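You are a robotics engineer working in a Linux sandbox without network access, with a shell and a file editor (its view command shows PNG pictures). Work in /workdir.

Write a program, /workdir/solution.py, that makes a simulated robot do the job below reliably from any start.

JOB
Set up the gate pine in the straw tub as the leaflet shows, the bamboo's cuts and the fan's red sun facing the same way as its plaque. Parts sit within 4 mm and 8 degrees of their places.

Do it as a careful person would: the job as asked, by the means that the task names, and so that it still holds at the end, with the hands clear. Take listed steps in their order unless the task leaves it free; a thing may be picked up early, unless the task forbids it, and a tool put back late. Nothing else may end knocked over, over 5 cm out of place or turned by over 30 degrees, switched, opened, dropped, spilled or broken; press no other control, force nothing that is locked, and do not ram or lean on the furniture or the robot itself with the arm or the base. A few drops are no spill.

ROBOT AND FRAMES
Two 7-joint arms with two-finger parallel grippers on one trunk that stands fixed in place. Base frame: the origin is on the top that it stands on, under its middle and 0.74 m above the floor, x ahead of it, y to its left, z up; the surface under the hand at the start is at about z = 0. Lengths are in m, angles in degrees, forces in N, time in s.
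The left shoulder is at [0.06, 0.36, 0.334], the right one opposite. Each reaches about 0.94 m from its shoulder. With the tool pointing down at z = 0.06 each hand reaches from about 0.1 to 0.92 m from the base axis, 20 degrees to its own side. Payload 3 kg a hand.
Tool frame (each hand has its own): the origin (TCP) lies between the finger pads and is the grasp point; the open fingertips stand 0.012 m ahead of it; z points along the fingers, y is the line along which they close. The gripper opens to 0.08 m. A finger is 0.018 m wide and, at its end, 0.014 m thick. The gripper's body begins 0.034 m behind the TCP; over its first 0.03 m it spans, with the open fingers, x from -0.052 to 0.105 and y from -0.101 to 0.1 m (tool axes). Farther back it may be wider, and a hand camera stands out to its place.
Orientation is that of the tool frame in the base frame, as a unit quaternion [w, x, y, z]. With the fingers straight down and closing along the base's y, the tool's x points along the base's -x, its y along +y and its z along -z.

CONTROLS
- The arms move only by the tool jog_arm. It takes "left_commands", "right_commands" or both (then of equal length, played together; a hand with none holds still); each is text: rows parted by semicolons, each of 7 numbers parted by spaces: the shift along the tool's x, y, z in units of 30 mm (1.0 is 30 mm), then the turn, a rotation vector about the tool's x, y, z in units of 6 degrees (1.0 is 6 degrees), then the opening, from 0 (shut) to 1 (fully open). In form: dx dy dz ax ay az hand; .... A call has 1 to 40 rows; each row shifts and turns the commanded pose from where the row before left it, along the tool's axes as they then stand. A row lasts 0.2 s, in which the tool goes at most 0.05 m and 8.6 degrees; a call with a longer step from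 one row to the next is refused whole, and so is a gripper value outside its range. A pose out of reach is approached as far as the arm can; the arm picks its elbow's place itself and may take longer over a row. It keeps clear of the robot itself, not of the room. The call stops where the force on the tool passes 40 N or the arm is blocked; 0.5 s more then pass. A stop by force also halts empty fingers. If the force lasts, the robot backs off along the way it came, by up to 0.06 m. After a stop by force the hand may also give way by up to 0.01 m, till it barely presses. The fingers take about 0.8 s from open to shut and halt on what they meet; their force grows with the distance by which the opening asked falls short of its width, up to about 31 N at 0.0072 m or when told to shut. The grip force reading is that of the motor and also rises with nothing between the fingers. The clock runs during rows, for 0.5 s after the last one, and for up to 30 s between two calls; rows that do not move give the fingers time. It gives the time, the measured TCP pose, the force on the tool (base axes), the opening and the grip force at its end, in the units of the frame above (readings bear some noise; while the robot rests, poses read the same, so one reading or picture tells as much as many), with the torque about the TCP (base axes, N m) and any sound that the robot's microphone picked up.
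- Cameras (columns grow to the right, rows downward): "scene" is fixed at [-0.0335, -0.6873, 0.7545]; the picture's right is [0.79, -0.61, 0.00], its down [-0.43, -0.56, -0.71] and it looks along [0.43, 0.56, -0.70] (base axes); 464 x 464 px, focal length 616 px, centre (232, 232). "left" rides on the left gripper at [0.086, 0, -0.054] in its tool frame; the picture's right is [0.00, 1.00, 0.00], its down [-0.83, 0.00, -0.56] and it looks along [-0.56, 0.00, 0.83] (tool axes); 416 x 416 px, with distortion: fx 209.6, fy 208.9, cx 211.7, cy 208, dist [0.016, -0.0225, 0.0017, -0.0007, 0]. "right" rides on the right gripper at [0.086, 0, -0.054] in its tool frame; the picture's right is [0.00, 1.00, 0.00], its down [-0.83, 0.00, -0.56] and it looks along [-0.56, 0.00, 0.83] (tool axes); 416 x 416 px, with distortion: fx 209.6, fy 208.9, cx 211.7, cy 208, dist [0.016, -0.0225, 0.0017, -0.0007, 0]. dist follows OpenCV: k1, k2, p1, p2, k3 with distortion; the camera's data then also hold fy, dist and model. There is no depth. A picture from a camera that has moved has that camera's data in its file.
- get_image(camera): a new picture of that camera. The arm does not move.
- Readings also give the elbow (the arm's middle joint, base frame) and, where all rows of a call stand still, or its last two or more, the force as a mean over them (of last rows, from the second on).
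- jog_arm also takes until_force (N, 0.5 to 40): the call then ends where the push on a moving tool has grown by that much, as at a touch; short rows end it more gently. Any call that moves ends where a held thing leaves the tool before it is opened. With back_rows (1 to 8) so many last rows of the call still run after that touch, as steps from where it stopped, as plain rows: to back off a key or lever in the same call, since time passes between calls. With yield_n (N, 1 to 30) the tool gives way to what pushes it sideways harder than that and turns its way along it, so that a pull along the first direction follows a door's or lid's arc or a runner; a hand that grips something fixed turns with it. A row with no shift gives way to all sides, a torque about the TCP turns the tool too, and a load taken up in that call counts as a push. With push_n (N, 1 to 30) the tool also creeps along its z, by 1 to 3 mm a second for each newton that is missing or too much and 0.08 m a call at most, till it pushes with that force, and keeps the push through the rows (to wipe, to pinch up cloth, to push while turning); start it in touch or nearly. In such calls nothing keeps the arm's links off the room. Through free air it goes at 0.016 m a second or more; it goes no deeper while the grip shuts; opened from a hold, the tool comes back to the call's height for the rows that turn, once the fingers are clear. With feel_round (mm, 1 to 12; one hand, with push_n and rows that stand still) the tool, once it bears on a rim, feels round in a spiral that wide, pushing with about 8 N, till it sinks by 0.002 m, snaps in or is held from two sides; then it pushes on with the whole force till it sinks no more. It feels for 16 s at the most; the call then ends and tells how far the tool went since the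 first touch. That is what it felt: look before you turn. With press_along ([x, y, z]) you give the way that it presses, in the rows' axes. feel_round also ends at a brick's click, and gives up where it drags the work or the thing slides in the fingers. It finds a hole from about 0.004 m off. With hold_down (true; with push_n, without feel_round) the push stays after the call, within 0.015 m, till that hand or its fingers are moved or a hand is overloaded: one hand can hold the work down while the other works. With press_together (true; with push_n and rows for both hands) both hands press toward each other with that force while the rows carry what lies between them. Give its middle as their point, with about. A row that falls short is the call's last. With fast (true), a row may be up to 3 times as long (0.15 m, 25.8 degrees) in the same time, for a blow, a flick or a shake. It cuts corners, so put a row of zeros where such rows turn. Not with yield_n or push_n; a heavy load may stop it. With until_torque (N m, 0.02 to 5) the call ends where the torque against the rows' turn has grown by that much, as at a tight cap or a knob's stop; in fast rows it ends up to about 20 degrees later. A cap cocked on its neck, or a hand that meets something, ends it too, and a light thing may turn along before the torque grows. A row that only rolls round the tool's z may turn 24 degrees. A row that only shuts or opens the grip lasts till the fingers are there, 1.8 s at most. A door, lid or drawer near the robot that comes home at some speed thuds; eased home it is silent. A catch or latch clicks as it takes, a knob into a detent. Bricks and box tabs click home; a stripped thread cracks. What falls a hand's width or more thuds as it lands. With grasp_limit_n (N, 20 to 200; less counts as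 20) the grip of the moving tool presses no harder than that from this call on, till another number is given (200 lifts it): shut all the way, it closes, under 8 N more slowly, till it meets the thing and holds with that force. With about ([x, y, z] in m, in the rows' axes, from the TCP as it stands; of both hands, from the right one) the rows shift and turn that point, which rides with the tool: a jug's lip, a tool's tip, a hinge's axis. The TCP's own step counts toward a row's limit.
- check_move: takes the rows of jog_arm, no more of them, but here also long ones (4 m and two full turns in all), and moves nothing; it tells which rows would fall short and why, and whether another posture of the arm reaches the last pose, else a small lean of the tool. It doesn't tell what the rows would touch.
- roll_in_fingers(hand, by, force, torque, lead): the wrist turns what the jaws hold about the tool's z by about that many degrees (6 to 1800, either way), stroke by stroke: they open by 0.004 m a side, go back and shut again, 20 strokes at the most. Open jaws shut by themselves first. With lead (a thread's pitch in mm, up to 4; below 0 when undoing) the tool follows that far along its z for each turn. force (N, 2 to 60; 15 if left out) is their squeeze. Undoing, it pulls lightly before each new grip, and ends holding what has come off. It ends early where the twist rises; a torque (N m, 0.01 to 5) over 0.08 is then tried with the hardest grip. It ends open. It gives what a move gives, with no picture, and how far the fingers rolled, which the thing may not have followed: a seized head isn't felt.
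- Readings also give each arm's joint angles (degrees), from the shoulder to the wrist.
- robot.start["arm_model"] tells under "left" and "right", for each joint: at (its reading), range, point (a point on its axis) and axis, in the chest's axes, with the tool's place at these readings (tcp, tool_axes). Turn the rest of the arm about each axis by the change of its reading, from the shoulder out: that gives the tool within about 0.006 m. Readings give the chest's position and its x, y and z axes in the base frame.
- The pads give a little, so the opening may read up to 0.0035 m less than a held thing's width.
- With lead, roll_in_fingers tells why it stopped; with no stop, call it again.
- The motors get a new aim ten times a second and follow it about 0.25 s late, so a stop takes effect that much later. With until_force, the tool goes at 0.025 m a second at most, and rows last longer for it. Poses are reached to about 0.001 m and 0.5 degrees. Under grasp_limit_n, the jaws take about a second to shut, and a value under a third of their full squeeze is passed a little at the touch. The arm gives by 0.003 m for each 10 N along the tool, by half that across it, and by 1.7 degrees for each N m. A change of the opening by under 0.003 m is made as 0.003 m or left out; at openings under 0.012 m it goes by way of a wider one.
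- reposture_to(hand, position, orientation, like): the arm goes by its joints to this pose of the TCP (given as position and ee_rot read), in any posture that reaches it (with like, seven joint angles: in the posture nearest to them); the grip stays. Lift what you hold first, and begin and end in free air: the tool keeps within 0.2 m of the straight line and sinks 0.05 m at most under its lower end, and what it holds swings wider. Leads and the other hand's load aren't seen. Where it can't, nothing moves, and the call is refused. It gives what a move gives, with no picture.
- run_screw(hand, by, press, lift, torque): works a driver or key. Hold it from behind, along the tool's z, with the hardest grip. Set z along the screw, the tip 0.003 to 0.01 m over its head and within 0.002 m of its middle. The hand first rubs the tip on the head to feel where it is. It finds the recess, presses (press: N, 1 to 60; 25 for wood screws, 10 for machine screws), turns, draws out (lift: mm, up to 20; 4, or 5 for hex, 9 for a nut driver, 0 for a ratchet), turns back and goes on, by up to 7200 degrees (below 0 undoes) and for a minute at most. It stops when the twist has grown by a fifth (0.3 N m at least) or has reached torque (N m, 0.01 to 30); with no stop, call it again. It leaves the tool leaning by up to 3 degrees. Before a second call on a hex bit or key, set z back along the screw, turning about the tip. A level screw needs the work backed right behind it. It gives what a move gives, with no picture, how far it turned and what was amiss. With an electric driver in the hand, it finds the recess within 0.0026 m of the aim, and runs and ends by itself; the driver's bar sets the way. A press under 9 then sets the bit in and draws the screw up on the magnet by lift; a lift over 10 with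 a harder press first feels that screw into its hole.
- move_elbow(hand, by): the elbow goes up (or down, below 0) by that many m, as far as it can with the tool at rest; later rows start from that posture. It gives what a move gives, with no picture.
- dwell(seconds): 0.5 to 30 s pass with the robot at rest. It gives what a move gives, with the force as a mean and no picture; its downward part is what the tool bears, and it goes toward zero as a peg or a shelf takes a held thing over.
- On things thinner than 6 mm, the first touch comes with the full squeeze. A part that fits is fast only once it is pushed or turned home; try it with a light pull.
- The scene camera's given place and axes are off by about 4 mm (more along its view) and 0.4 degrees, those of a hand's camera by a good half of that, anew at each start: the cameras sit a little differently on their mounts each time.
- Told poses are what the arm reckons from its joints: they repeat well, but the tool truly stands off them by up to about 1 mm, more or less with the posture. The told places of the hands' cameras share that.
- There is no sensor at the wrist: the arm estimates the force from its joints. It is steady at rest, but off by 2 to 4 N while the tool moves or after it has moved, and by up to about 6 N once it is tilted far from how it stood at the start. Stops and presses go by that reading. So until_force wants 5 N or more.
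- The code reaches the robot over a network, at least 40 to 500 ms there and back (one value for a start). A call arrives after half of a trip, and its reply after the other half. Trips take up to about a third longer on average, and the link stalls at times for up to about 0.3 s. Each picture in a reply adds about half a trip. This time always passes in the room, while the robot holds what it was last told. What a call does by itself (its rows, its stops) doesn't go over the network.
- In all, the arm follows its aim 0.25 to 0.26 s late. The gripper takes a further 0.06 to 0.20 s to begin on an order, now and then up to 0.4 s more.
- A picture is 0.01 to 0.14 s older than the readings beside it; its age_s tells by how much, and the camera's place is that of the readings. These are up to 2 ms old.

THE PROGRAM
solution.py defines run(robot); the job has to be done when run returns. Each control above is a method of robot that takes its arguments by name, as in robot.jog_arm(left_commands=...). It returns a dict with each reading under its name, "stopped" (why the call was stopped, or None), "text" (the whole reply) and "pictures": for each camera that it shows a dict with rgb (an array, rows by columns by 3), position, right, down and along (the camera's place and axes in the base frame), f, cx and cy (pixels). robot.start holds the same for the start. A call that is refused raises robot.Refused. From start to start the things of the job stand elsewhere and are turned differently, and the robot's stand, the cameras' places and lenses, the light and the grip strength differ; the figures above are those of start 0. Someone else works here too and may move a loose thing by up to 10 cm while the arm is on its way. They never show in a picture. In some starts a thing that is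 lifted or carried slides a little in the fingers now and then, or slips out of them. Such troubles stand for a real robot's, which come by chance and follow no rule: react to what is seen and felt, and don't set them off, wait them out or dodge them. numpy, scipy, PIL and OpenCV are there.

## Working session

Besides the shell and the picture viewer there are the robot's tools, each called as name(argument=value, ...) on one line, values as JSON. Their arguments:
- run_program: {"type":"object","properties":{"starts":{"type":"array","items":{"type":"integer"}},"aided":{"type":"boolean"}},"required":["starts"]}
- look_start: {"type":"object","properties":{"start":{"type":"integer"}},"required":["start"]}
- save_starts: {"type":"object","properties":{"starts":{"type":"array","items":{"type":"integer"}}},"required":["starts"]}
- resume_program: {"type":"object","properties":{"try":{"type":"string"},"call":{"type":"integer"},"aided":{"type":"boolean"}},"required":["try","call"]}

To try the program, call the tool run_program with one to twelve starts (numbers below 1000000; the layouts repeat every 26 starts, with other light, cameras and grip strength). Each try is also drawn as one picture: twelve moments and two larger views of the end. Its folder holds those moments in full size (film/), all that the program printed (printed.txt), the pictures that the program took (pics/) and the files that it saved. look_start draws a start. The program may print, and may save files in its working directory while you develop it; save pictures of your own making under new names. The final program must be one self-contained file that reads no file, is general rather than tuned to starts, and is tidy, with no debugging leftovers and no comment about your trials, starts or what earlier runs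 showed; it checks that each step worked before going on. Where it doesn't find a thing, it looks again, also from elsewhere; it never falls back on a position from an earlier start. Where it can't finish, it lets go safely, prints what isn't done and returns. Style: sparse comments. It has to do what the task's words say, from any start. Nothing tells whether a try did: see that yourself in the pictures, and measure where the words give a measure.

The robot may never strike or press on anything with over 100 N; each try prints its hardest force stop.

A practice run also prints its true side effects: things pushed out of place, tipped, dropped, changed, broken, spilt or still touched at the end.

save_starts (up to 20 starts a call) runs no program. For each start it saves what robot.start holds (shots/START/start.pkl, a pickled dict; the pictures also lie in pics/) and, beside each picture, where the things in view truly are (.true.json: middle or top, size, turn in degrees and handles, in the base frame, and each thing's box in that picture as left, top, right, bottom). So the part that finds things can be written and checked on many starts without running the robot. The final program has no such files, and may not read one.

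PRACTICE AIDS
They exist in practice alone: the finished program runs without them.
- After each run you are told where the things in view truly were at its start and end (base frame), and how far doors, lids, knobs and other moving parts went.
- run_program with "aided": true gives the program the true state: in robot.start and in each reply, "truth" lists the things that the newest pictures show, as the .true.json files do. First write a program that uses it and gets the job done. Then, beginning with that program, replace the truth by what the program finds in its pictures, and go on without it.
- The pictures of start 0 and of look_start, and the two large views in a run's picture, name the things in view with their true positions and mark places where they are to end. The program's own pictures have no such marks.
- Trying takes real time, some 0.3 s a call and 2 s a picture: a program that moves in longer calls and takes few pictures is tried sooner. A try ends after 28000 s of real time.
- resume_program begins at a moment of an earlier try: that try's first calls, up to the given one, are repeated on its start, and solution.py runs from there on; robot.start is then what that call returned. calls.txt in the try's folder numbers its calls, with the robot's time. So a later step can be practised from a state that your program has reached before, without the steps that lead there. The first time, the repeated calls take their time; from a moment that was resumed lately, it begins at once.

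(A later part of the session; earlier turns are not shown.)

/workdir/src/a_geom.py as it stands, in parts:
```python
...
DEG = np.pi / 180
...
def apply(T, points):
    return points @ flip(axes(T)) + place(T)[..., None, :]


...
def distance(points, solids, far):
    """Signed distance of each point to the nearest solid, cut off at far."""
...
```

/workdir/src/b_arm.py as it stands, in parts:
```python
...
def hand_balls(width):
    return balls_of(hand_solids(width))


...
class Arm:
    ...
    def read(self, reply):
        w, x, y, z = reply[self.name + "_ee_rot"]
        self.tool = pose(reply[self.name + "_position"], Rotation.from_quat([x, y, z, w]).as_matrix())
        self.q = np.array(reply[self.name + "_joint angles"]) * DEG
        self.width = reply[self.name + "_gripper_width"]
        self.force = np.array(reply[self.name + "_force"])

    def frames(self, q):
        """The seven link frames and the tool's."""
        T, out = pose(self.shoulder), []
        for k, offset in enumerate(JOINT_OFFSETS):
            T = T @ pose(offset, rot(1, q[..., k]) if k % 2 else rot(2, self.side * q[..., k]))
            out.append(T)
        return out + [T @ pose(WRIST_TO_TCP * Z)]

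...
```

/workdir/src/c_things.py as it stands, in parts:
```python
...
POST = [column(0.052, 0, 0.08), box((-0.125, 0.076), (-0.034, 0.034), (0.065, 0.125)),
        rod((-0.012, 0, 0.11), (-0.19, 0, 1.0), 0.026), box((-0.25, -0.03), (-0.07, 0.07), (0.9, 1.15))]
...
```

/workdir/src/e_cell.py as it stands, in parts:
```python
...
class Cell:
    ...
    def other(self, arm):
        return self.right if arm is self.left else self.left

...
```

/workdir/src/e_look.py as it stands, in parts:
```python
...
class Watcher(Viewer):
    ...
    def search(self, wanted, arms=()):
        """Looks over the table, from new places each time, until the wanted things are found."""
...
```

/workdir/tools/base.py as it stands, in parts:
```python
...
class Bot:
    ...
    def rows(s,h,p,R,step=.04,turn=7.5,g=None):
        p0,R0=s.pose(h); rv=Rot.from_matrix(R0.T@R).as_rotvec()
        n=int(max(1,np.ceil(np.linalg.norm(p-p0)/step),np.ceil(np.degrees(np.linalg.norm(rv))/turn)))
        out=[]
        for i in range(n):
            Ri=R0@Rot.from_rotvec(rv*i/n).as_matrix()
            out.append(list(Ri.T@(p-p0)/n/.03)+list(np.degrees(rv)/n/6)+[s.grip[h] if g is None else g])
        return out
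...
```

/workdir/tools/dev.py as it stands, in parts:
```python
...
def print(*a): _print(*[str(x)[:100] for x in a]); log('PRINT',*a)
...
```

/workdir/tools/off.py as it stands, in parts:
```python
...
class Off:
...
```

```bash
cd /workdir && cat > /tmp/t8.py <<'E'
exec(open('/workdir/tools/off.py').read())
import re
o=Off('025_start120'); j=o.job; rows=[]
for f in sorted(glob.glob('/workdir/runs/0[12][0-9]*/spy.txt')):
    for l in open(f):
        m=re.search(r"(left|right).* q=(\[[^\]]*\]) w=([\d.]+)",l)
        if not m: continue
        a=j.left if m.group(1)=='left' else j.right; q=np.array(eval(m.group(2)))*DEG; w=float(m.group(3))
        ot=j.other(a); F=a.frames(q)
        if F[7][0,3]>.33 or F[7][2,3]>.4: continue
        hb=hand_balls(w); P=apply(F[7],hb[:,:3])
        for name,S in (('obase',ot.base),('base',a.base),('post',POST)):
            D=np.array([distance(P,[s],.2)-hb[:,3] for s in S]); k,i=np.unravel_index(D.argmin(),D.shape)
            if D.min()<.036: rows.append((name,int(D.min()*1000),'HALT' if 'would meet' in l else '',k,(hb[i]*1000).round().astype(int).tolist(),((P[i]-(ot if name=='obase' else a).shoulder*[1,1,0]*(name!='post'))*1000).round().astype(int).tolist(),f[14:26]))
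seen=set()
for r in sorted(rows):
    key=(r[0],r[1]//3,r[2],r[3],tuple(r[4]),r[6])
    if key not in seen: print(*r)
    seen.add(key)
E
python3 /tmp/t8.py | head -90
```

```text
base 22  0 [16, 94, -41, 8] [103, 1, 73] 025_start120
base 26  3 [93, 0, -61, 21] [-139, 118, 120] 021_start106
base 28  0 [93, 0, -61, 21] [94, 77, 111] 014_start53/
base 31  0 [-16, 94, -92, 8] [112, 10, 153] 020_start104
base 32  0 [16, 94, -58, 8] [112, 10, 148] 014_start53/
base 32  0 [16, 94, -41, 8] [113, 1, 99] 025_start120
base 32  3 [0, 68, -125, 32] [-75, -135, 124] 014_start64/
base 33  0 [-16, 94, -92, 8] [109, 32, 95] 020_start104
base 33  2 [-16, -94, -41, 8] [57, 108, 54] 014_start53/
base 33  3 [0, 68, -125, 32] [-99, -113, 170] 014_start64/
base 34  1 [93, 0, -77, 21] [107, -62, 200] 014_start59/
base 35  1 [93, 0, -61, 21] [118, -41, 234] 014_start64/
obase 19  2 [-16, 94, -41, 8] [30, 122, 37] 025_start128
obase 20  1 [0, 68, -125, 32] [68, 100, 213] 025_start122
obase 21  0 [93, 0, -61, 21] [71, -91, 142] 014_start59/
obase 21  1 [0, -68, -125, 32] [63, 104, 203] 025_start122
obase 22  1 [0, 68, -125, 32] [64, 104, 214] 025_start122
obase 22 HALT 0 [-16, -94, -41, 8] [101, 17, 107] 025_start120
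obase 23  0 [-16, 94, -41, 8] [85, 60, 153] 025_start120
obase 24 HALT 0 [-16, 94, -41, 8] [96, 43, 105] 025_start120
obase 24 HALT 0 [93, 0, -61, 21] [10, 117, 129] 024_start121
obase 25  0 [0, 0, -252, 47] [76, 122, 136] 021_start109
obase 25 HALT 0 [16, 94, -41, 8] [26, 102, 116] 025_start120
obase 26  0 [-16, -94, -41, 8] [102, -32, 157] 024_start118
obase 26  0 [0, -94, -41, 8] [104, -25, 154] 021_start111
obase 26  0 [16, -94, -41, 8] [106, -11, 153] 021_start111
obase 26  0 [16, 94, -41, 8] [107, 8, 119] 021_start111
obase 27  0 [93, 0, -61, 21] [81, -90, 144] 014_start59/
obase 27  0 [93, 0, -61, 21] [87, 84, 165] 025_start120
obase 27 HALT 0 [-16, 94, -41, 8] [101, 37, 88] 025_start120
obase 28  0 [-16, -94, -41, 8] [104, -32, 157] 024_start118
obase 28  0 [16, 94, -41, 8] [99, -47, 153] 023_start112
obase 28  1 [93, 0, -61, 21] [69, 95, 186] 021_start106
obase 28  2 [-16, 94, -41, 8] [40, 128, 33] 025_start128
obase 29  0 [0, -94, -41, 8] [107, -23, 162] 021_start111
obase 29  1 [-16, 94, -41, 8] [90, 56, 179] 025_start120
obase 30  0 [-16, 94, -41, 8] [94, 58, 156] 025_start120
obase 30  0 [16, -94, -41, 8] [51, -98, 132] 025_start125
obase 30  0 [16, 94, -92, 8] [95, -57, 113] 025_start118
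obase 30  0 [16, 94, -41, 8] [33, 106, 148] 025_start120
obase 30  0 [93, 0, -77, 21] [15, 123, 162] 021_start109
obase 30  0 [93, 0, -61, 21] [17, 123, 149] 021_start109
obase 30  0 [93, 0, -61, 21] [82, -92, 142] 014_start59/
obase 30 HALT 0 [-16, 94, -41, 8] [103, 43, 95] 025_start120
obase 31  0 [-16, -94, -41, 8] [102, -47, 130] 023_start112
obase 32  0 [-16, 94, -41, 8] [34, -107, 163] 021_start106
obase 32  1 [0, -68, -125, 32] [86, 101, 213] 025_start122
obase 32 HALT 0 [16, -94, -75, 8] [95, -60, 159] 023_start112
obase 33  0 [-16, -94, -41, 8] [105, -44, 60] 023_start112
obase 33  0 [0, -94, -41, 8] [112, -24, 156] 021_start111
obase 33  1 [-16, 94, -41, 8] [102, 41, 192] 025_start120
obase 33 HALT 0 [0, 94, -41, 8] [90, -70, 123] 023_start112
obase 34  0 [16, 94, -75, 8] [115, 6, 152] 021_start111
obase 34  0 [93, 0, -61, 21] [80, 97, 178] 025_start120
obase 35  0 [16, -94, -41, 8] [115, -12, 152] 021_start111
obase 35  0 [93, 0, -61, 21] [120, -46, 165] 014_start59/
post 0  1 [0, 0, -252, 47] [87, -39, 170] 025_start120
post 13  2 [0, 0, -252, 47] [54, -22, 204] 025_start120
post 16  1 [-16, -94, -41, 8] [94, 52, 73] 024_start121
post 16  2 [0, 0, -252, 47] [22, 22, 382] 014_start52/
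post 18  1 [-16, -94, -41, 8] [95, 53, 72] 024_start121
post 19  2 [0, 0, -252, 47] [-5, -61, 428] 025_start120
post 20  1 [-47, -12, -58, 6] [102, 34, 127] 024_start120
post 22  1 [16, -94, -92, 8] [97, 29, 148] 021_start105
post 22  2 [0, 0, -252, 47] [48, -43, 246] 014_start64/
post 23  1 [-16, 94, -92, 8] [108, -34, 107] 025_start129
post 23  1 [-16, 94, -41, 8] [107, -39, 121] 025_start129
post 23  2 [0, 0, -252, 47] [34, 41, 329] 014_start53/
post 24  1 [-16, -73, -41, 8] [102, 38, 144] 024_start121
post 24  2 [0, 0, -252, 47] [28, -10, 404] 025_start125
post 25  2 [0, 0, -252, 47] [45, 31, 302] 014_start52/
post 26  1 [-16, -94, -41, 8] [94, -44, 153] 025_start126
post 26  1 [16, 94, -92, 8] [109, -46, 123] 024_start121
post 26  2 [16, -94, -41, 8] [-56, 58, 228] 014_start64/
post 27  1 [-16, 94, -41, 8] [64, -69, 132] 021_start109
post 27  1 [-16, 94, -41, 8] [112, -38, 126] 025_start129
post 28  1 [-16, 94, -58, 8] [54, -71, 129] 014_start59/
post 28  1 [0, -94, -41, 8] [85, -38, 160] 025_start118
post 28  1 [16, 94, -41, 8] [38, 71, 108] 025_start128
post 28  1 [93, 0, -77, 21] [125, -2, 126] 025_start126
post 28  1 [93, 0, -61, 21] [109, -31, 162] 014_start59/
post 28  2 [0, 0, -252, 47] [35, 35, 362] 014_start52/
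post 28  2 [0, 0, -252, 47] [53, 30, 276] 014_start59/
post 28  2 [16, -94, -41, 8] [-38, 63, 219] 014_start64/
post 29  2 [0, 0, -252, 47] [59, 11, 275] 025_start118
post 29  2 [0, 68, -125, 32] [-10, -58, 436] 025_start129
post 30  1 [-47, -12, -81, 6] [113, 16, 90] 024_start120
post 30  1 [-16, -94, -41, 8] [83, -72, 130] 025_start128
post 30  1 [-16, -94, -41, 8] [101, -44, 153] 025_start126
post 30  1 [-16, 94, -92, 8] [59, -73, 100] 014_start59/
```

```bash
cd /workdir; ls; ls src tools runs | head -100; wc -l src/*
```

```text
layouts.pkl
pics
runs
shots
solution.py
src
start0
tools
view
runs:
002_start1
004_start2
005_start1
006_start4
007_start30
008_start30
009_start30
009_start33
009_start35
009_start37
009_start39
009_start42
009_start46
009_start49
009_start50
009_start51
010_start0
011_start0
012_start56
013_start56
014_start52
014_start53
014_start59
014_start64
015_start52
016_start59
017_start0
018_start59
019_start78
019_start79
020_start104
020_start107
021_start105
021_start106
021_start108
021_start109
021_start110
021_start111
022_start109
023_start112
023_start113
023_start114
023_start115
023_start116
023_start117
023_start132
023_start134
024_start118
024_start119
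024_start120
024_start121
025_start118
025_start120
025_start122
025_start123
025_start125
025_start126
025_start128
025_start129

src:
a_geom.py
b_arm.py
c_things.py
d_vision.py
e_cell.py
e_look.py
f_grasp.py
g_job.py

tools:
base.py
cam.py
collect.py
dbg1.py
dev.py
ed.py
exp1.py
exp2.py
exp3.py
fake.py
fakerun.py
fits.py
g.sh
gather.py
lib.py
mk.sh
mos.py
off.py
only_survey.py
spy.py
st.sh
stub.py
study.py
study2.py
sum.py
top.py
truth.py
   201 src/a_geom.py
   242 src/b_arm.py
    79 src/c_things.py
   480 src/d_vision.py
   176 src/e_cell.py
   319 src/e_look.py
   378 src/f_grasp.py
   239 src/g_job.py
  2114 total
```

```bash
cd /workdir; cat src/a_geom.py src/b_arm.py src/c_things.py
```

```text
"""Sets up the gate pine: poles, rope ring, pine sprigs, then fan, cabbage and berries."""
import itertools
from collections import namedtuple
from contextlib import contextmanager, suppress

import cv2
import numpy as np
from scipy.spatial.transform import Rotation

RNG = np.random.default_rng(1)
DEG = np.pi / 180
X, Y, Z = np.eye(3)


class Trouble(Exception):
    """A step did not work out."""


class Blocked(Trouble):
    """An arm has no way to where it should go."""


# ---------------------------------------------------------------- geometry

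def unit(v):
    return v / (np.linalg.norm(v, axis=-1, keepdims=True) + 1e-12)


def length(v):
    return np.linalg.norm(v, axis=-1)


def rot(axis, angle):
    angle = np.asarray(angle, float)
    i, j = (axis + 1) % 3, (axis + 2) % 3
    R = np.zeros(angle.shape + (3, 3))
    R[..., axis, axis] = 1
    R[..., i, i] = R[..., j, j] = np.cos(angle)
    R[..., j, i] = np.sin(angle)
    R[..., i, j] = -R[..., j, i]
    return R


def pose(p=(0, 0, 0), R=np.eye(3)):
    p = np.asarray(p, float)
    T = np.zeros(np.broadcast_shapes(p.shape[:-1], R.shape[:-2]) + (4, 4))
    T[..., :3, :3], T[..., :3, 3], T[..., 3, 3] = R, p, 1
    return T


def spin(angle):
    return pose(R=rot(2, angle))


def place(T):
    return T[..., :3, 3]


def axes(T):
    return T[..., :3, :3]


def flip(R):
    return np.swapaxes(R, -1, -2)


def inverse(T):
    return pose(-(flip(axes(T)) @ place(T)[..., None])[..., 0], flip(axes(T)))


def apply(T, points):
    return points @ flip(axes(T)) + place(T)[..., None, :]


def shifted(T, by):
    return pose(place(T) + by, axes(T))


def back(tools, by):
    return tools @ pose(-np.asarray(by)[..., None] * Z)


def to_matrix(vector):
    return Rotation.from_rotvec(vector.reshape(-1, 3)).as_matrix().reshape(vector.shape + (3,))


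def to_vector(R):
    return Rotation.from_matrix(R.reshape(-1, 3, 3)).as_rotvec().reshape(R.shape[:-1])


def angle_between(a, b):
    return np.arccos(np.clip((unit(a) * unit(b)).sum(-1), -1, 1))


def heading(T):
    return np.arctan2(T[..., 1, 0], T[..., 0, 0])


def wrap(angle):
    return (angle + np.pi) % (2 * np.pi) - np.pi


def between(A, B, step, turn):
    """Poses from just after A to B."""
    d, w = place(B) - place(A), to_vector(axes(B) @ axes(A).T)
    n = int(max(length(d) / step, length(w) / turn)) + 1
    t = np.arange(1, n + 1)[:, None] / n
    return pose(place(A) + t * d, to_matrix(t * w) @ axes(A))


def along_track(tools):
    return np.vstack([between(A, B, 0.025, 8 * DEG) for A, B in zip(tools, tools[1:])])


def circle(radius, z=0.0, n=36):
    a = np.arange(n) * 2 * np.pi / n
    return np.c_[radius * np.cos(a), radius * np.sin(a), np.full(n, z)]


def product(*ranges):
    return np.array(list(itertools.product(*ranges)), float)


# The form is box, rod (along its z), pill (a rod with rounded ends) or bamboo (a rod with its top cut aslant).
Solid = namedtuple("Solid", "pose half form")
CUT_HEIGHT = 0.0505


def box(xs, ys, zs, frame=np.eye(4)):
    span = np.array([xs, ys, zs], float)
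    return Solid(frame @ pose(span.mean(1)), np.ptp(span, axis=1) / 2, "box")


def rod(a, b, radius):
    a, b = np.array(a, float), np.array(b, float)
    z = unit(b - a)
    x = unit(np.cross(np.eye(3)[np.argmin(abs(z))], z))
    return Solid(pose((a + b) / 2, np.c_[x, np.cross(z, x), z]), np.array([radius, radius, length(b - a) / 2]), "rod")


def column(radius, low, high, form="rod"):
    return Solid(pose((low + high) / 2 * Z), np.array([radius, radius, (high - low) / 2]), form)


def moved(T, solids):
    return [s._replace(pose=T @ s.pose) for s in solids]


def balls_of(solids):
    """Rows of centre and radius that fill the solids."""
    out = []
    for s in solids:
        if s.form == "box":
            r = s.half.min() * (0.15 if s.half.min() < 0.008 else 0.35)
            counts = np.ceil(2 * (s.half - r) / max(2.6 * r, 0.011)).astype(int) + 1
            grid = product(*[np.linspace(-1, 1, n) for n in counts])
            centres = grid[abs(grid).max(1) > 0.999] * (s.half - r)
        else:
            r = s.half[0]
            reach = max(s.half[2] - (0.7 if s.form == "rod" else 1) * r, 0)
            centres = np.linspace(-reach, reach, int(np.ceil(2 * reach / max(0.8 * r, 0.012))) + 1)[:, None] * Z
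        out.append(np.c_[apply(s.pose, centres), np.full(len(centres), r)])
    return np.vstack(out)


def solid_distance(s, p):
    """Signed distance of points, given as three rows in the solid's frame."""
    half, corner = s.half[:, None], s.half.min() * (s.form == "pill")
    q = abs(p) - half if s.form == "box" else np.array([np.hypot(p[0], p[1]), abs(p[2])]) - half[1:] + corner
    d = np.sqrt((np.maximum(q, 0) ** 2).sum(0)) + np.minimum(q.max(0), 0) - corner
    if s.form == "bamboo":
        d = np.maximum(d, unit(np.array([0, -CUT_HEIGHT, 2 * s.half[0]])) @ (p - half))
    return d


def distance(points, solids, far):
    """Signed distance of each point to the nearest solid, cut off at far."""
    flat = np.ascontiguousarray(points.reshape(-1, 3).T, np.float32)
    out = np.full(flat.shape[1], far, np.float32)
    low, high = flat.min(1, initial=np.inf), flat.max(1, initial=-np.inf)
    for s in solids:
        centre, reach = place(s.pose), abs(axes(s.pose)) @ s.half + far
        a, b = (centre - reach).astype(np.float32), (centre + reach).astype(np.float32)
        if (a > high).any() or (b < low).any():
            continue
        near = np.flatnonzero((flat[2] < b[2]) & (flat[2] > a[2]) & (flat[1] < b[1])
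                              & (flat[1] > a[1]) & (flat[0] < b[0]) & (flat[0] > a[0]))
        out[near] = np.minimum(out[near], solid_distance(s, axes(s.pose).T @ (flat[:, near] - centre[:, None])))
    return out.reshape(points.shape[:-1])


def gap(T, balls, solids):
    """Least room, up to 0.05, between balls that ride on the poses T and the solids."""
    out = 0.05
    for some in (balls[balls[:, 3] <= 0.013], balls[balls[:, 3] > 0.013]):
        if len(some):
            room = distance(apply(T, some[:, :3]), solids, some[:, 3].max() + 0.05) - some[:, 3]
            out = np.minimum(out, room.min(-1))
    return out


# ---------------------------------------------------------------- the arms

JOINT_OFFSETS = np.array([[0, 0, 0], [0, 0, 0], [0, 0, 0], [0.0825, 0, 0.316],
                          [-0.0825, 0, 0.384], [0, 0, 0], [-0.088, 0, 0]])
WRIST_TO_TCP = 0.207
JOINT_WEIGHTS = np.array([1.0, 1.0, 0.8, 0.8, 0.5, 0.5, 0.3])
REST = np.array([0, -55, 0, 125, 0, 100, 0]) * DEG
OPEN, EMPTY, PADS = 0.08, 0.0008, 0.0015
REAR = -0.14
PALM = [box((-0.024, 0.024), (-0.102, 0.102), (-0.1, -0.033)),
        box((-0.053, -0.02), (-0.018, 0.018), (-0.087, -0.04)),
        rod((0.093, 0, -0.092), (0.093, 0, -0.046), 0.021),
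        rod((0.02, 0, -0.098), (0.085, 0, -0.072), 0.012)]
WRIST = [column(0.047, -0.285, -0.09), rod((0, -0.09, -0.125), (0, 0.09, -0.125), 0.032)]
FINGER = [box((-0.009, 0.009), (0, 0.014), (-0.008, 0.012)), rod((0, 0.0115, -0.008), (0, 0.018, -0.04), 0.0115)]
FINGER_BALLS, BODY_BALLS = balls_of(FINGER), balls_of(PALM + WRIST)


def finger_frames(width):
    return [spin(turn) @ pose(np.minimum(width, OPEN)[..., None] / 2 * Y) for turn in (0, np.pi)]


def hand_solids(width):
    return [s for T in finger_frames(width) for s in moved(T, FINGER)] + PALM + WRIST


def hand_balls(width):
    return balls_of(hand_solids(width))


def hand_gap(tools, widths, solids):
    rooms = [gap(tools @ T, FINGER_BALLS, solids) for T in finger_frames(widths)]
    return np.min(rooms + [gap(tools, BODY_BALLS, solids)], axis=0)


class Arm:
    """Kinematics, shape and last known state of one arm."""

    def __init__(self, name, start):
        model = start["arm_model"][name]
        self.name = name
        self.side = side = 1 if name == "right" else -1
        self.shoulder = np.array(start["chest position"]) + model["point"][0]
        self.limits = np.array(model["range"]).T * DEG
        self.links = {
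            0: [rod((0, -0.12, 0), (0, 0.12, 0), 0.074)],
            2: [rod((0, 0, 0.03), (0, 0, 0.28), 0.066), rod((0, 0, 0.2), (0.0825, 0, 0.316), 0.064)],
            3: [rod((0, -0.115, 0), (0, 0.115, 0), 0.062), rod((0, 0, 0), (-0.0825, 0, 0.11), 0.064),
                rod((-0.0825, 0, 0.02), (-0.0825, 0, 0.13), 0.06)],
            4: [rod((0, 0, -0.3), (0, 0, -0.17), 0.06), rod((0, side * 0.04, -0.2), (0, side * 0.08, 0), 0.045),
                rod((0, -side * 0.05, 0), (0, side * 0.13, 0), 0.056)],
            5: [rod((0, 0, 0), (-0.1, 0, 0), 0.052)]}
        self.link_balls = {k: balls_of(solids) for k, solids in self.links.items()}
        foot = pose(self.shoulder * [1, 1, 0])
        self.base = moved(foot, [column(0.072, 0, 0.16), column(0.068, 0.16, 0.34),
                                 box((-0.155, 0.025), (-0.095, 0.095), (0, 0.03)),
                                 box((-0.15, 0), (-0.07, 0.07), (0, 0.12))])
        self.held = None
        self.grip, self.span = np.eye(4), 0.0
        self.reserved, self.failed, self.trail = [], [], []
        self.opening = 1.0
        self.eye, self.gain = np.eye(4), None
        self.read(start)

    def read(self, reply):
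        w, x, y, z = reply[self.name + "_ee_rot"]
        self.tool = pose(reply[self.name + "_position"], Rotation.from_quat([x, y, z, w]).as_matrix())
        self.q = np.array(reply[self.name + "_joint angles"]) * DEG
        self.width = reply[self.name + "_gripper_width"]
        self.force = np.array(reply[self.name + "_force"])

    def frames(self, q):
        """The seven link frames and the tool's."""
        T, out = pose(self.shoulder), []
        for k, offset in enumerate(JOINT_OFFSETS):
            T = T @ pose(offset, rot(1, q[..., k]) if k % 2 else rot(2, self.side * q[..., k]))
            out.append(T)
        return out + [T @ pose(WRIST_TO_TCP * Z)]

    def solids(self, q=None, width=None):
        F = self.frames(self.q if q is None else q)
        hand = hand_solids(self.width if width is None else width)
        return moved(F[7], hand) + [s for k, link in self.links.items() for s in moved(F[k], link)]

    def slack(self, q):
        """How far the joints are from their ends and the elbow from being stretched."""
        ends = np.minimum(q - self.limits[0], self.limits[1] - q).min(-1)
        return np.minimum(ends, q[..., 3] - 35 * DEG)

    def postures(self, tools, step=9 * DEG):
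        """Postures that reach the tool poses, and for each the index of its pose."""
        last = np.arange(self.limits[0, 6] + 10 * DEG, self.limits[1, 6] - 8 * DEG, step)
        index = np.repeat(np.arange(len(tools)), len(last))
        q7 = np.tile(last, len(tools))
        R6 = axes(tools)[index] @ rot(2, -self.side * q7)
        d = place(tools)[index] - WRIST_TO_TCP * R6[..., 2] - R6 @ JOINT_OFFSETS[6] - self.shoulder
        upper, fore = JOINT_OFFSETS[3], JOINT_OFFSETS[4]
        with np.errstate(invalid="ignore"):
            cosine = (length(d) ** 2 - upper @ upper - fore @ fore) / (2 * length(upper) * length(fore))
            q4 = np.arccos(cosine) + angle_between(upper, fore)
            d4, d6 = rot(1, -q4) @ upper + fore, np.einsum("nij,ni->nj", R6, d)
            swing = np.arccos(d4[:, 2] / np.hypot(d6[:, 0], d6[:, 2]))
        out = []
        for wrist, shoulder in product((1, -1), (1, -1)):
            q6 = wrap(wrist * swing - np.arctan2(d6[:, 0], d6[:, 2]))
            d5 = np.einsum("nij,nj->ni", rot(1, q6), d6)
            q5 = wrap(np.arctan2(0, d4[:, 0]) - np.arctan2(d5[:, 1], d5[:, 0]))
            R3 = R6 @ rot(1, -q6) @ rot(2, -q5) @ rot(1, -q4)
            q1 = np.arctan2(shoulder * R3[:, 1, 2], shoulder * R3[:, 0, 2])
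            q2 = shoulder * np.arccos(np.clip(R3[:, 2, 2], -1, 1))
            q3 = np.arctan2(shoulder * R3[:, 2, 1], -shoulder * R3[:, 2, 0])
            out.append(np.c_[self.side * q1, q2, self.side * q3, q4, self.side * q5, q6, q7])
        q, index = np.vstack(out), np.tile(index, 4)
        good = (self.slack(q) > 5 * DEG) & (abs(q[:, 0]) < 120 * DEG) & (abs(q[:, 2]) < 125 * DEG)
        return q[good], index[good]

    def jacobian(self, q):
        F = self.frames(q)
        turn = np.stack([T[..., :3, 1] if k % 2 else self.side * T[..., :3, 2] for k, T in enumerate(F[:7])], -2)
        lever = place(F[7])[..., None, :] - np.stack([place(T) for T in F[:7]], -2)
        return F[7], flip(np.concatenate([np.cross(turn, lever), turn], -1))

    def follow(self, q, tools, each=False):
        """The postures through which the arm jogs along the tool poses, and whether it keeps up."""
        out, good = [], []
        for goal in tools:
            for _ in range(2):
                T, J = self.jacobian(q)
                error = np.concatenate([place(goal) - place(T), to_vector(axes(goal) @ flip(axes(T)))], -1)
                q = q + (flip(J) @ np.linalg.solve(J @ flip(J) + 1e-5 * np.eye(6), error[..., None]))[..., 0]
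            good.append((length(error) < 0.006) & (self.slack(q) > 3 * DEG))
            out.append(q)
        return np.array(out), np.array(good) if each else np.all(good, axis=0)

    def ease(self, q):
        """From 0 to 1: how freely the tool can move on from these postures."""
        J = self.jacobian(q)[1]
        least = np.sqrt(np.maximum(np.linalg.eigvalsh(J @ flip(J))[..., 0], 0))
        upright = (q[..., 1] + 85 * DEG) / (25 * DEG)
        return np.clip(np.minimum.reduce([least / 0.1, self.slack(q) / (20 * DEG), upright]), 0, 1)

    def price(self, q):
        """Awkward postures cost more, and so do those like the ones in which something failed."""
        price = 0.3 * joint_distance(q, REST) + 3 * (1 - self.ease(q))
        T = self.frames(q)[7]
        for bad in self.failed:
            B = self.frames(bad)[7]
            apart = length(place(T) - place(B)) / 0.08 + length(axes(T) - axes(B)).sum(-1) / 1.5
            price += 3 * np.maximum(1 - joint_distance(q, bad) / 0.6, 0) + 3 * np.maximum(1 - apart, 0)
        return price

    @contextmanager
    def trying(self, q):
        """Remembers the posture if what is done with it fails."""
        try:
            yield
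        except Trouble:
            self.failed.append(q)
            raise

    def link_room(self, q, solids):
        F = self.frames(q)
        rooms = [gap(F[k], self.link_balls[k], solids) for k in (2, 3, 4, 5)]
        return np.min(rooms, axis=0)

    def own_room(self, q, balls):
        """Room between what rides on the tool and the arm's own links."""
        F = self.frames(q)
        rooms = [gap(F[7], balls, self.base)] + [gap(F[k], self.link_balls[k], self.base) for k in (4, 5)]
        rooms += [gap(inverse(F[k]) @ F[7], balls, self.links[k]) for k in (0, 2, 3)]
        rooms += [gap(inverse(F[0]) @ F[k], self.link_balls[k], self.links[0]) for k in (4, 5)]
        front = balls[balls[:, 2] > -0.1]
        rooms.append(gap(inverse(F[4]) @ F[7], front, self.links[4]) + 0.01)
        return np.min(rooms, axis=0)

    def room(self, q, balls, solids):
        """Least room of the whole arm; the links have to keep a little more than the hand."""
        tool, links = self.frames(q)[7], self.link_room(q, solids) - 0.008
        return np.minimum.reduce([gap(tool, balls, solids), tool[..., 0, 3] - REAR, links, self.own_room(q, balls)])


def joint_distance(a, b):
    return length((a - b) * JOINT_WEIGHTS)


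def joint_path(arm, start, goal, balls, solids, margin):
    """Corners of a clear path in joint space, or None."""
    ends = np.array([start, goal])
    tight = arm.room(ends, balls, solids) - 0.002

    def free_share(a, b):
        t = np.linspace(0, 1, int(joint_distance(a, b) / 0.03) + 2)
        q = a + t[:, None] * (b - a)
        need = np.minimum(margin, (tight + 0.04 * joint_distance(q[:, None], ends)).min(1))
        blocked = np.flatnonzero(arm.room(q, balls, solids) < need)
        return t[max(blocked[0] - 2, 0)] if len(blocked) else 1.0

    def grow(tree, target):
        nodes, parents = tree
        near = int(np.argmin(joint_distance(np.array(nodes), target)))
        share = free_share(nodes[near], target)
        if share > 0:
            nodes.append(nodes[near] + share * (target - nodes[near]))
            parents.append(near)
        return share

    def branch(tree):
        out, k = [], len(tree[0]) - 1
        while k >= 0:
            out.append(tree[0][k])
            k = tree[1][k]
        return out

    def targets():
        """Postures to grow towards, and for which tree: first those the arm came by, then ever wilder ones."""
        yield from itertools.product(arm.trail[:-7:-1], (0, 1))
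        for spread, count in ((0.2, 24), (0.3, 24), (0.4, 40), (0.6, 60), (1.0, 80)):
            q = RNG.dirichlet([1, 1, 1], 1000) @ np.array([start, goal, REST]) + RNG.normal(size=(1000, 7)) * spread
            x, y, z = place(arm.frames(q)[7]).T
            q = q[(arm.ease(q) > 0.7) & ((x > 0.15) & (abs(y) < 0.6) & (z < 0.7) | (spread == 1))]
            q = q[arm.room(q, balls, solids) > margin + 0.005]
            yield from zip(q[np.argsort(joint_distance(q[:, None], ends).sum(1))][:2 * count:2], itertools.cycle((0, 1)))
            for side in (0, 1) * 2:
                q = RNG.choice(trees[side][0], 300) + RNG.normal(size=(300, 7)) * 0.25
                q = q[(arm.ease(q) > 0.5) & (arm.room(q, balls, solids) > margin)]
                yield from zip(q[np.argsort(joint_distance(q, REST))[:16:2]], itertools.repeat(side))

    if free_share(start, goal) == 1:
        return [goal]
    trees = ([start], [-1]), ([goal], [-1])
    for target, side in targets():
        one, other = trees[side], trees[1 - side]
        if grow(one, target) > 0 and grow(other, one[0][-1]) == 1:
            path = branch(trees[0])[::-1] + branch(trees[1])[1:]
            out, k = [], 0
            while k < len(path) - 1:
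                k = next((j for j in range(len(path) - 1, k + 1, -1) if free_share(path[k], path[j]) == 1), k + 1)
                out.append(path[k])
            return out
    return None


# ---------------------------------------------------------------- the things

KINDS = ("tub", "leaflet", "corner", "sprig stand", "pole stand", "pot", "twine",
         "tall pole", "medium pole", "short pole", "ring", "pine", "pine", "berry", "cabbage", "fan")
TUB_TOP = 0.075
POLE_RADIUS, BORE_RADIUS, STEM_RADIUS = 0.014, 0.0103, 0.005
RING_RADIUS, ROPE_RADIUS = 0.045, 0.006
BIG_HOLE, SMALL_HOLE = 0.0148, 0.0058
HOLE_DEPTH = 0.045
POLES = {"tall pole": 0.235, "medium pole": 0.2, "short pole": 0.165}
# Stem length, whole length, radius of the head.
SPRIGS = {"pine": (0.083, 0.155, 0.019), "berry": (0.075, 0.122, 0.018), "cabbage": (0.065, 0.096, 0.022)}
FAN_STEM, FAN_LENGTH, BLADE = 0.082, 0.125, 0.005
# In the tub's frame, with the plaque towards -y.
HOLES = {"tall pole": np.array([0, 0.022, TUB_TOP]),
         "medium pole": np.array([-0.017, -0.011, TUB_TOP]),
         "short pole": np.array([0.017, -0.011, TUB_TOP])}
HOLES.update({name: rot(2, a * DEG) @ [0.07, 0, TUB_TOP] for name, a in
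              (("left pine", 160), ("right pine", 20), ("fan", -35), ("cabbage", -90), ("berry", -145))})
HOLES["ring"] = np.array([0, 0, TUB_TOP + ROPE_RADIUS])
POLE_STAND_HOLES = np.array([[0.055, 0, 0.008], [0, 0, 0.008], [-0.055, 0, 0.008]])
SPRIG_STAND_HOLES = np.array([[0.07, 0.04, 0.006], [0, 0.04, 0.006], [-0.07, 0.04, 0.006],
                              [0.035, -0.04, 0.006], [-0.035, -0.04, 0.006]])
LEAFLET_FACE = pose((0, -0.0965, 0), rot(0, 60 * DEG))

TABLE = box((-0.1, 1), (-1, 1), (-0.2, 0))
WALLS = [box((0, 0.7), (-2, 0.7), (0, 2)), box((-2, 0), (0, 0.7), (0, 2))]
POST = [column(0.052, 0, 0.08), box((-0.125, 0.076), (-0.034, 0.034), (0.065, 0.125)),
        rod((-0.012, 0, 0.11), (-0.19, 0, 1.0), 0.026), box((-0.25, -0.03), (-0.07, 0.07), (0.9, 1.15))]
UNSEEN = [box((0.12, 0.8), (-0.65, 0.7), (0, 0.27))] + moved(pose((0.7, 0.62, 0)), WALLS)


def solids_of(kind):
    if kind in POLES:
        return [column(POLE_RADIUS, 0, POLES[kind], "bamboo")]
    if kind in SPRIGS:
        stem, whole, radius = SPRIGS[kind]
        return [column(STEM_RADIUS, 0, stem + 0.002), column(radius, stem - 0.001, whole, "pill")]
    if kind == "ring":
        rope = circle(RING_RADIUS + 0.0005, n=16)
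        return [rod(a, b, ROPE_RADIUS + 0.0005) for a, b in zip(rope, np.roll(rope, 1, 0))]
    return {"fan": [column(STEM_RADIUS, 0, FAN_STEM + 0.005),
                    box((-0.016, 0.016), (-0.002, 0.002), (FAN_STEM + 0.005, FAN_LENGTH)),
                    box((-0.03, 0.03), (-0.002, 0.002), (FAN_STEM + 0.018, FAN_LENGTH - 0.003))],
            "tub": [column(0.092, 0, TUB_TOP)],
            "pole stand": [box((-0.095, 0.095), (-0.045, 0.045), (0, 0.04))],
            "sprig stand": [box((-0.1, 0.1), (-0.065, 0.065), (0, 0.042))],
            "leaflet": [box((-0.213, 0.213), (0, 0.31), (-0.12, 0.004), LEAFLET_FACE)],
            "corner": WALLS,
            "pot": [column(0.082, 0, 0.143)],
            "twine": [column(0.045, 0, 0.076)]}[kind]


class Thing:
    """Something on the table; its pose is None until it is found."""

    def __init__(self, kind, where=None):
        self.kind, self.pose = kind, where
        self.shape = solids_of(kind)
        self.marks = marks_of(kind)
        self.colour, self.token = token_of(kind)
        self.loose = kind in POLES or kind in SPRIGS or kind in ("ring", "fan")
        self.hole, self.lost = None, where is None
        self.round = kind in SPRIGS or kind == "ring"
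        self.freedom = np.array([1, 1, 1, 1, 1, not self.round] if self.loose else [1, 1, 0, 0, 0, 1], float)
        self.stem = SPRIGS[kind][0] if kind in SPRIGS else FAN_STEM if kind == "fan" else np.inf
        self.depth = 0 if kind == "ring" else HOLE_DEPTH

    def solids(self):
        return [] if self.pose is None else moved(self.pose, self.shape)

    def bottom(self):
        balls = balls_of(self.solids())
        return (balls[:, 2] - balls[:, 3]).min()

    def unsink(self):
        self.pose = shifted(self.pose, max(-self.bottom(), 0) * Z)
```

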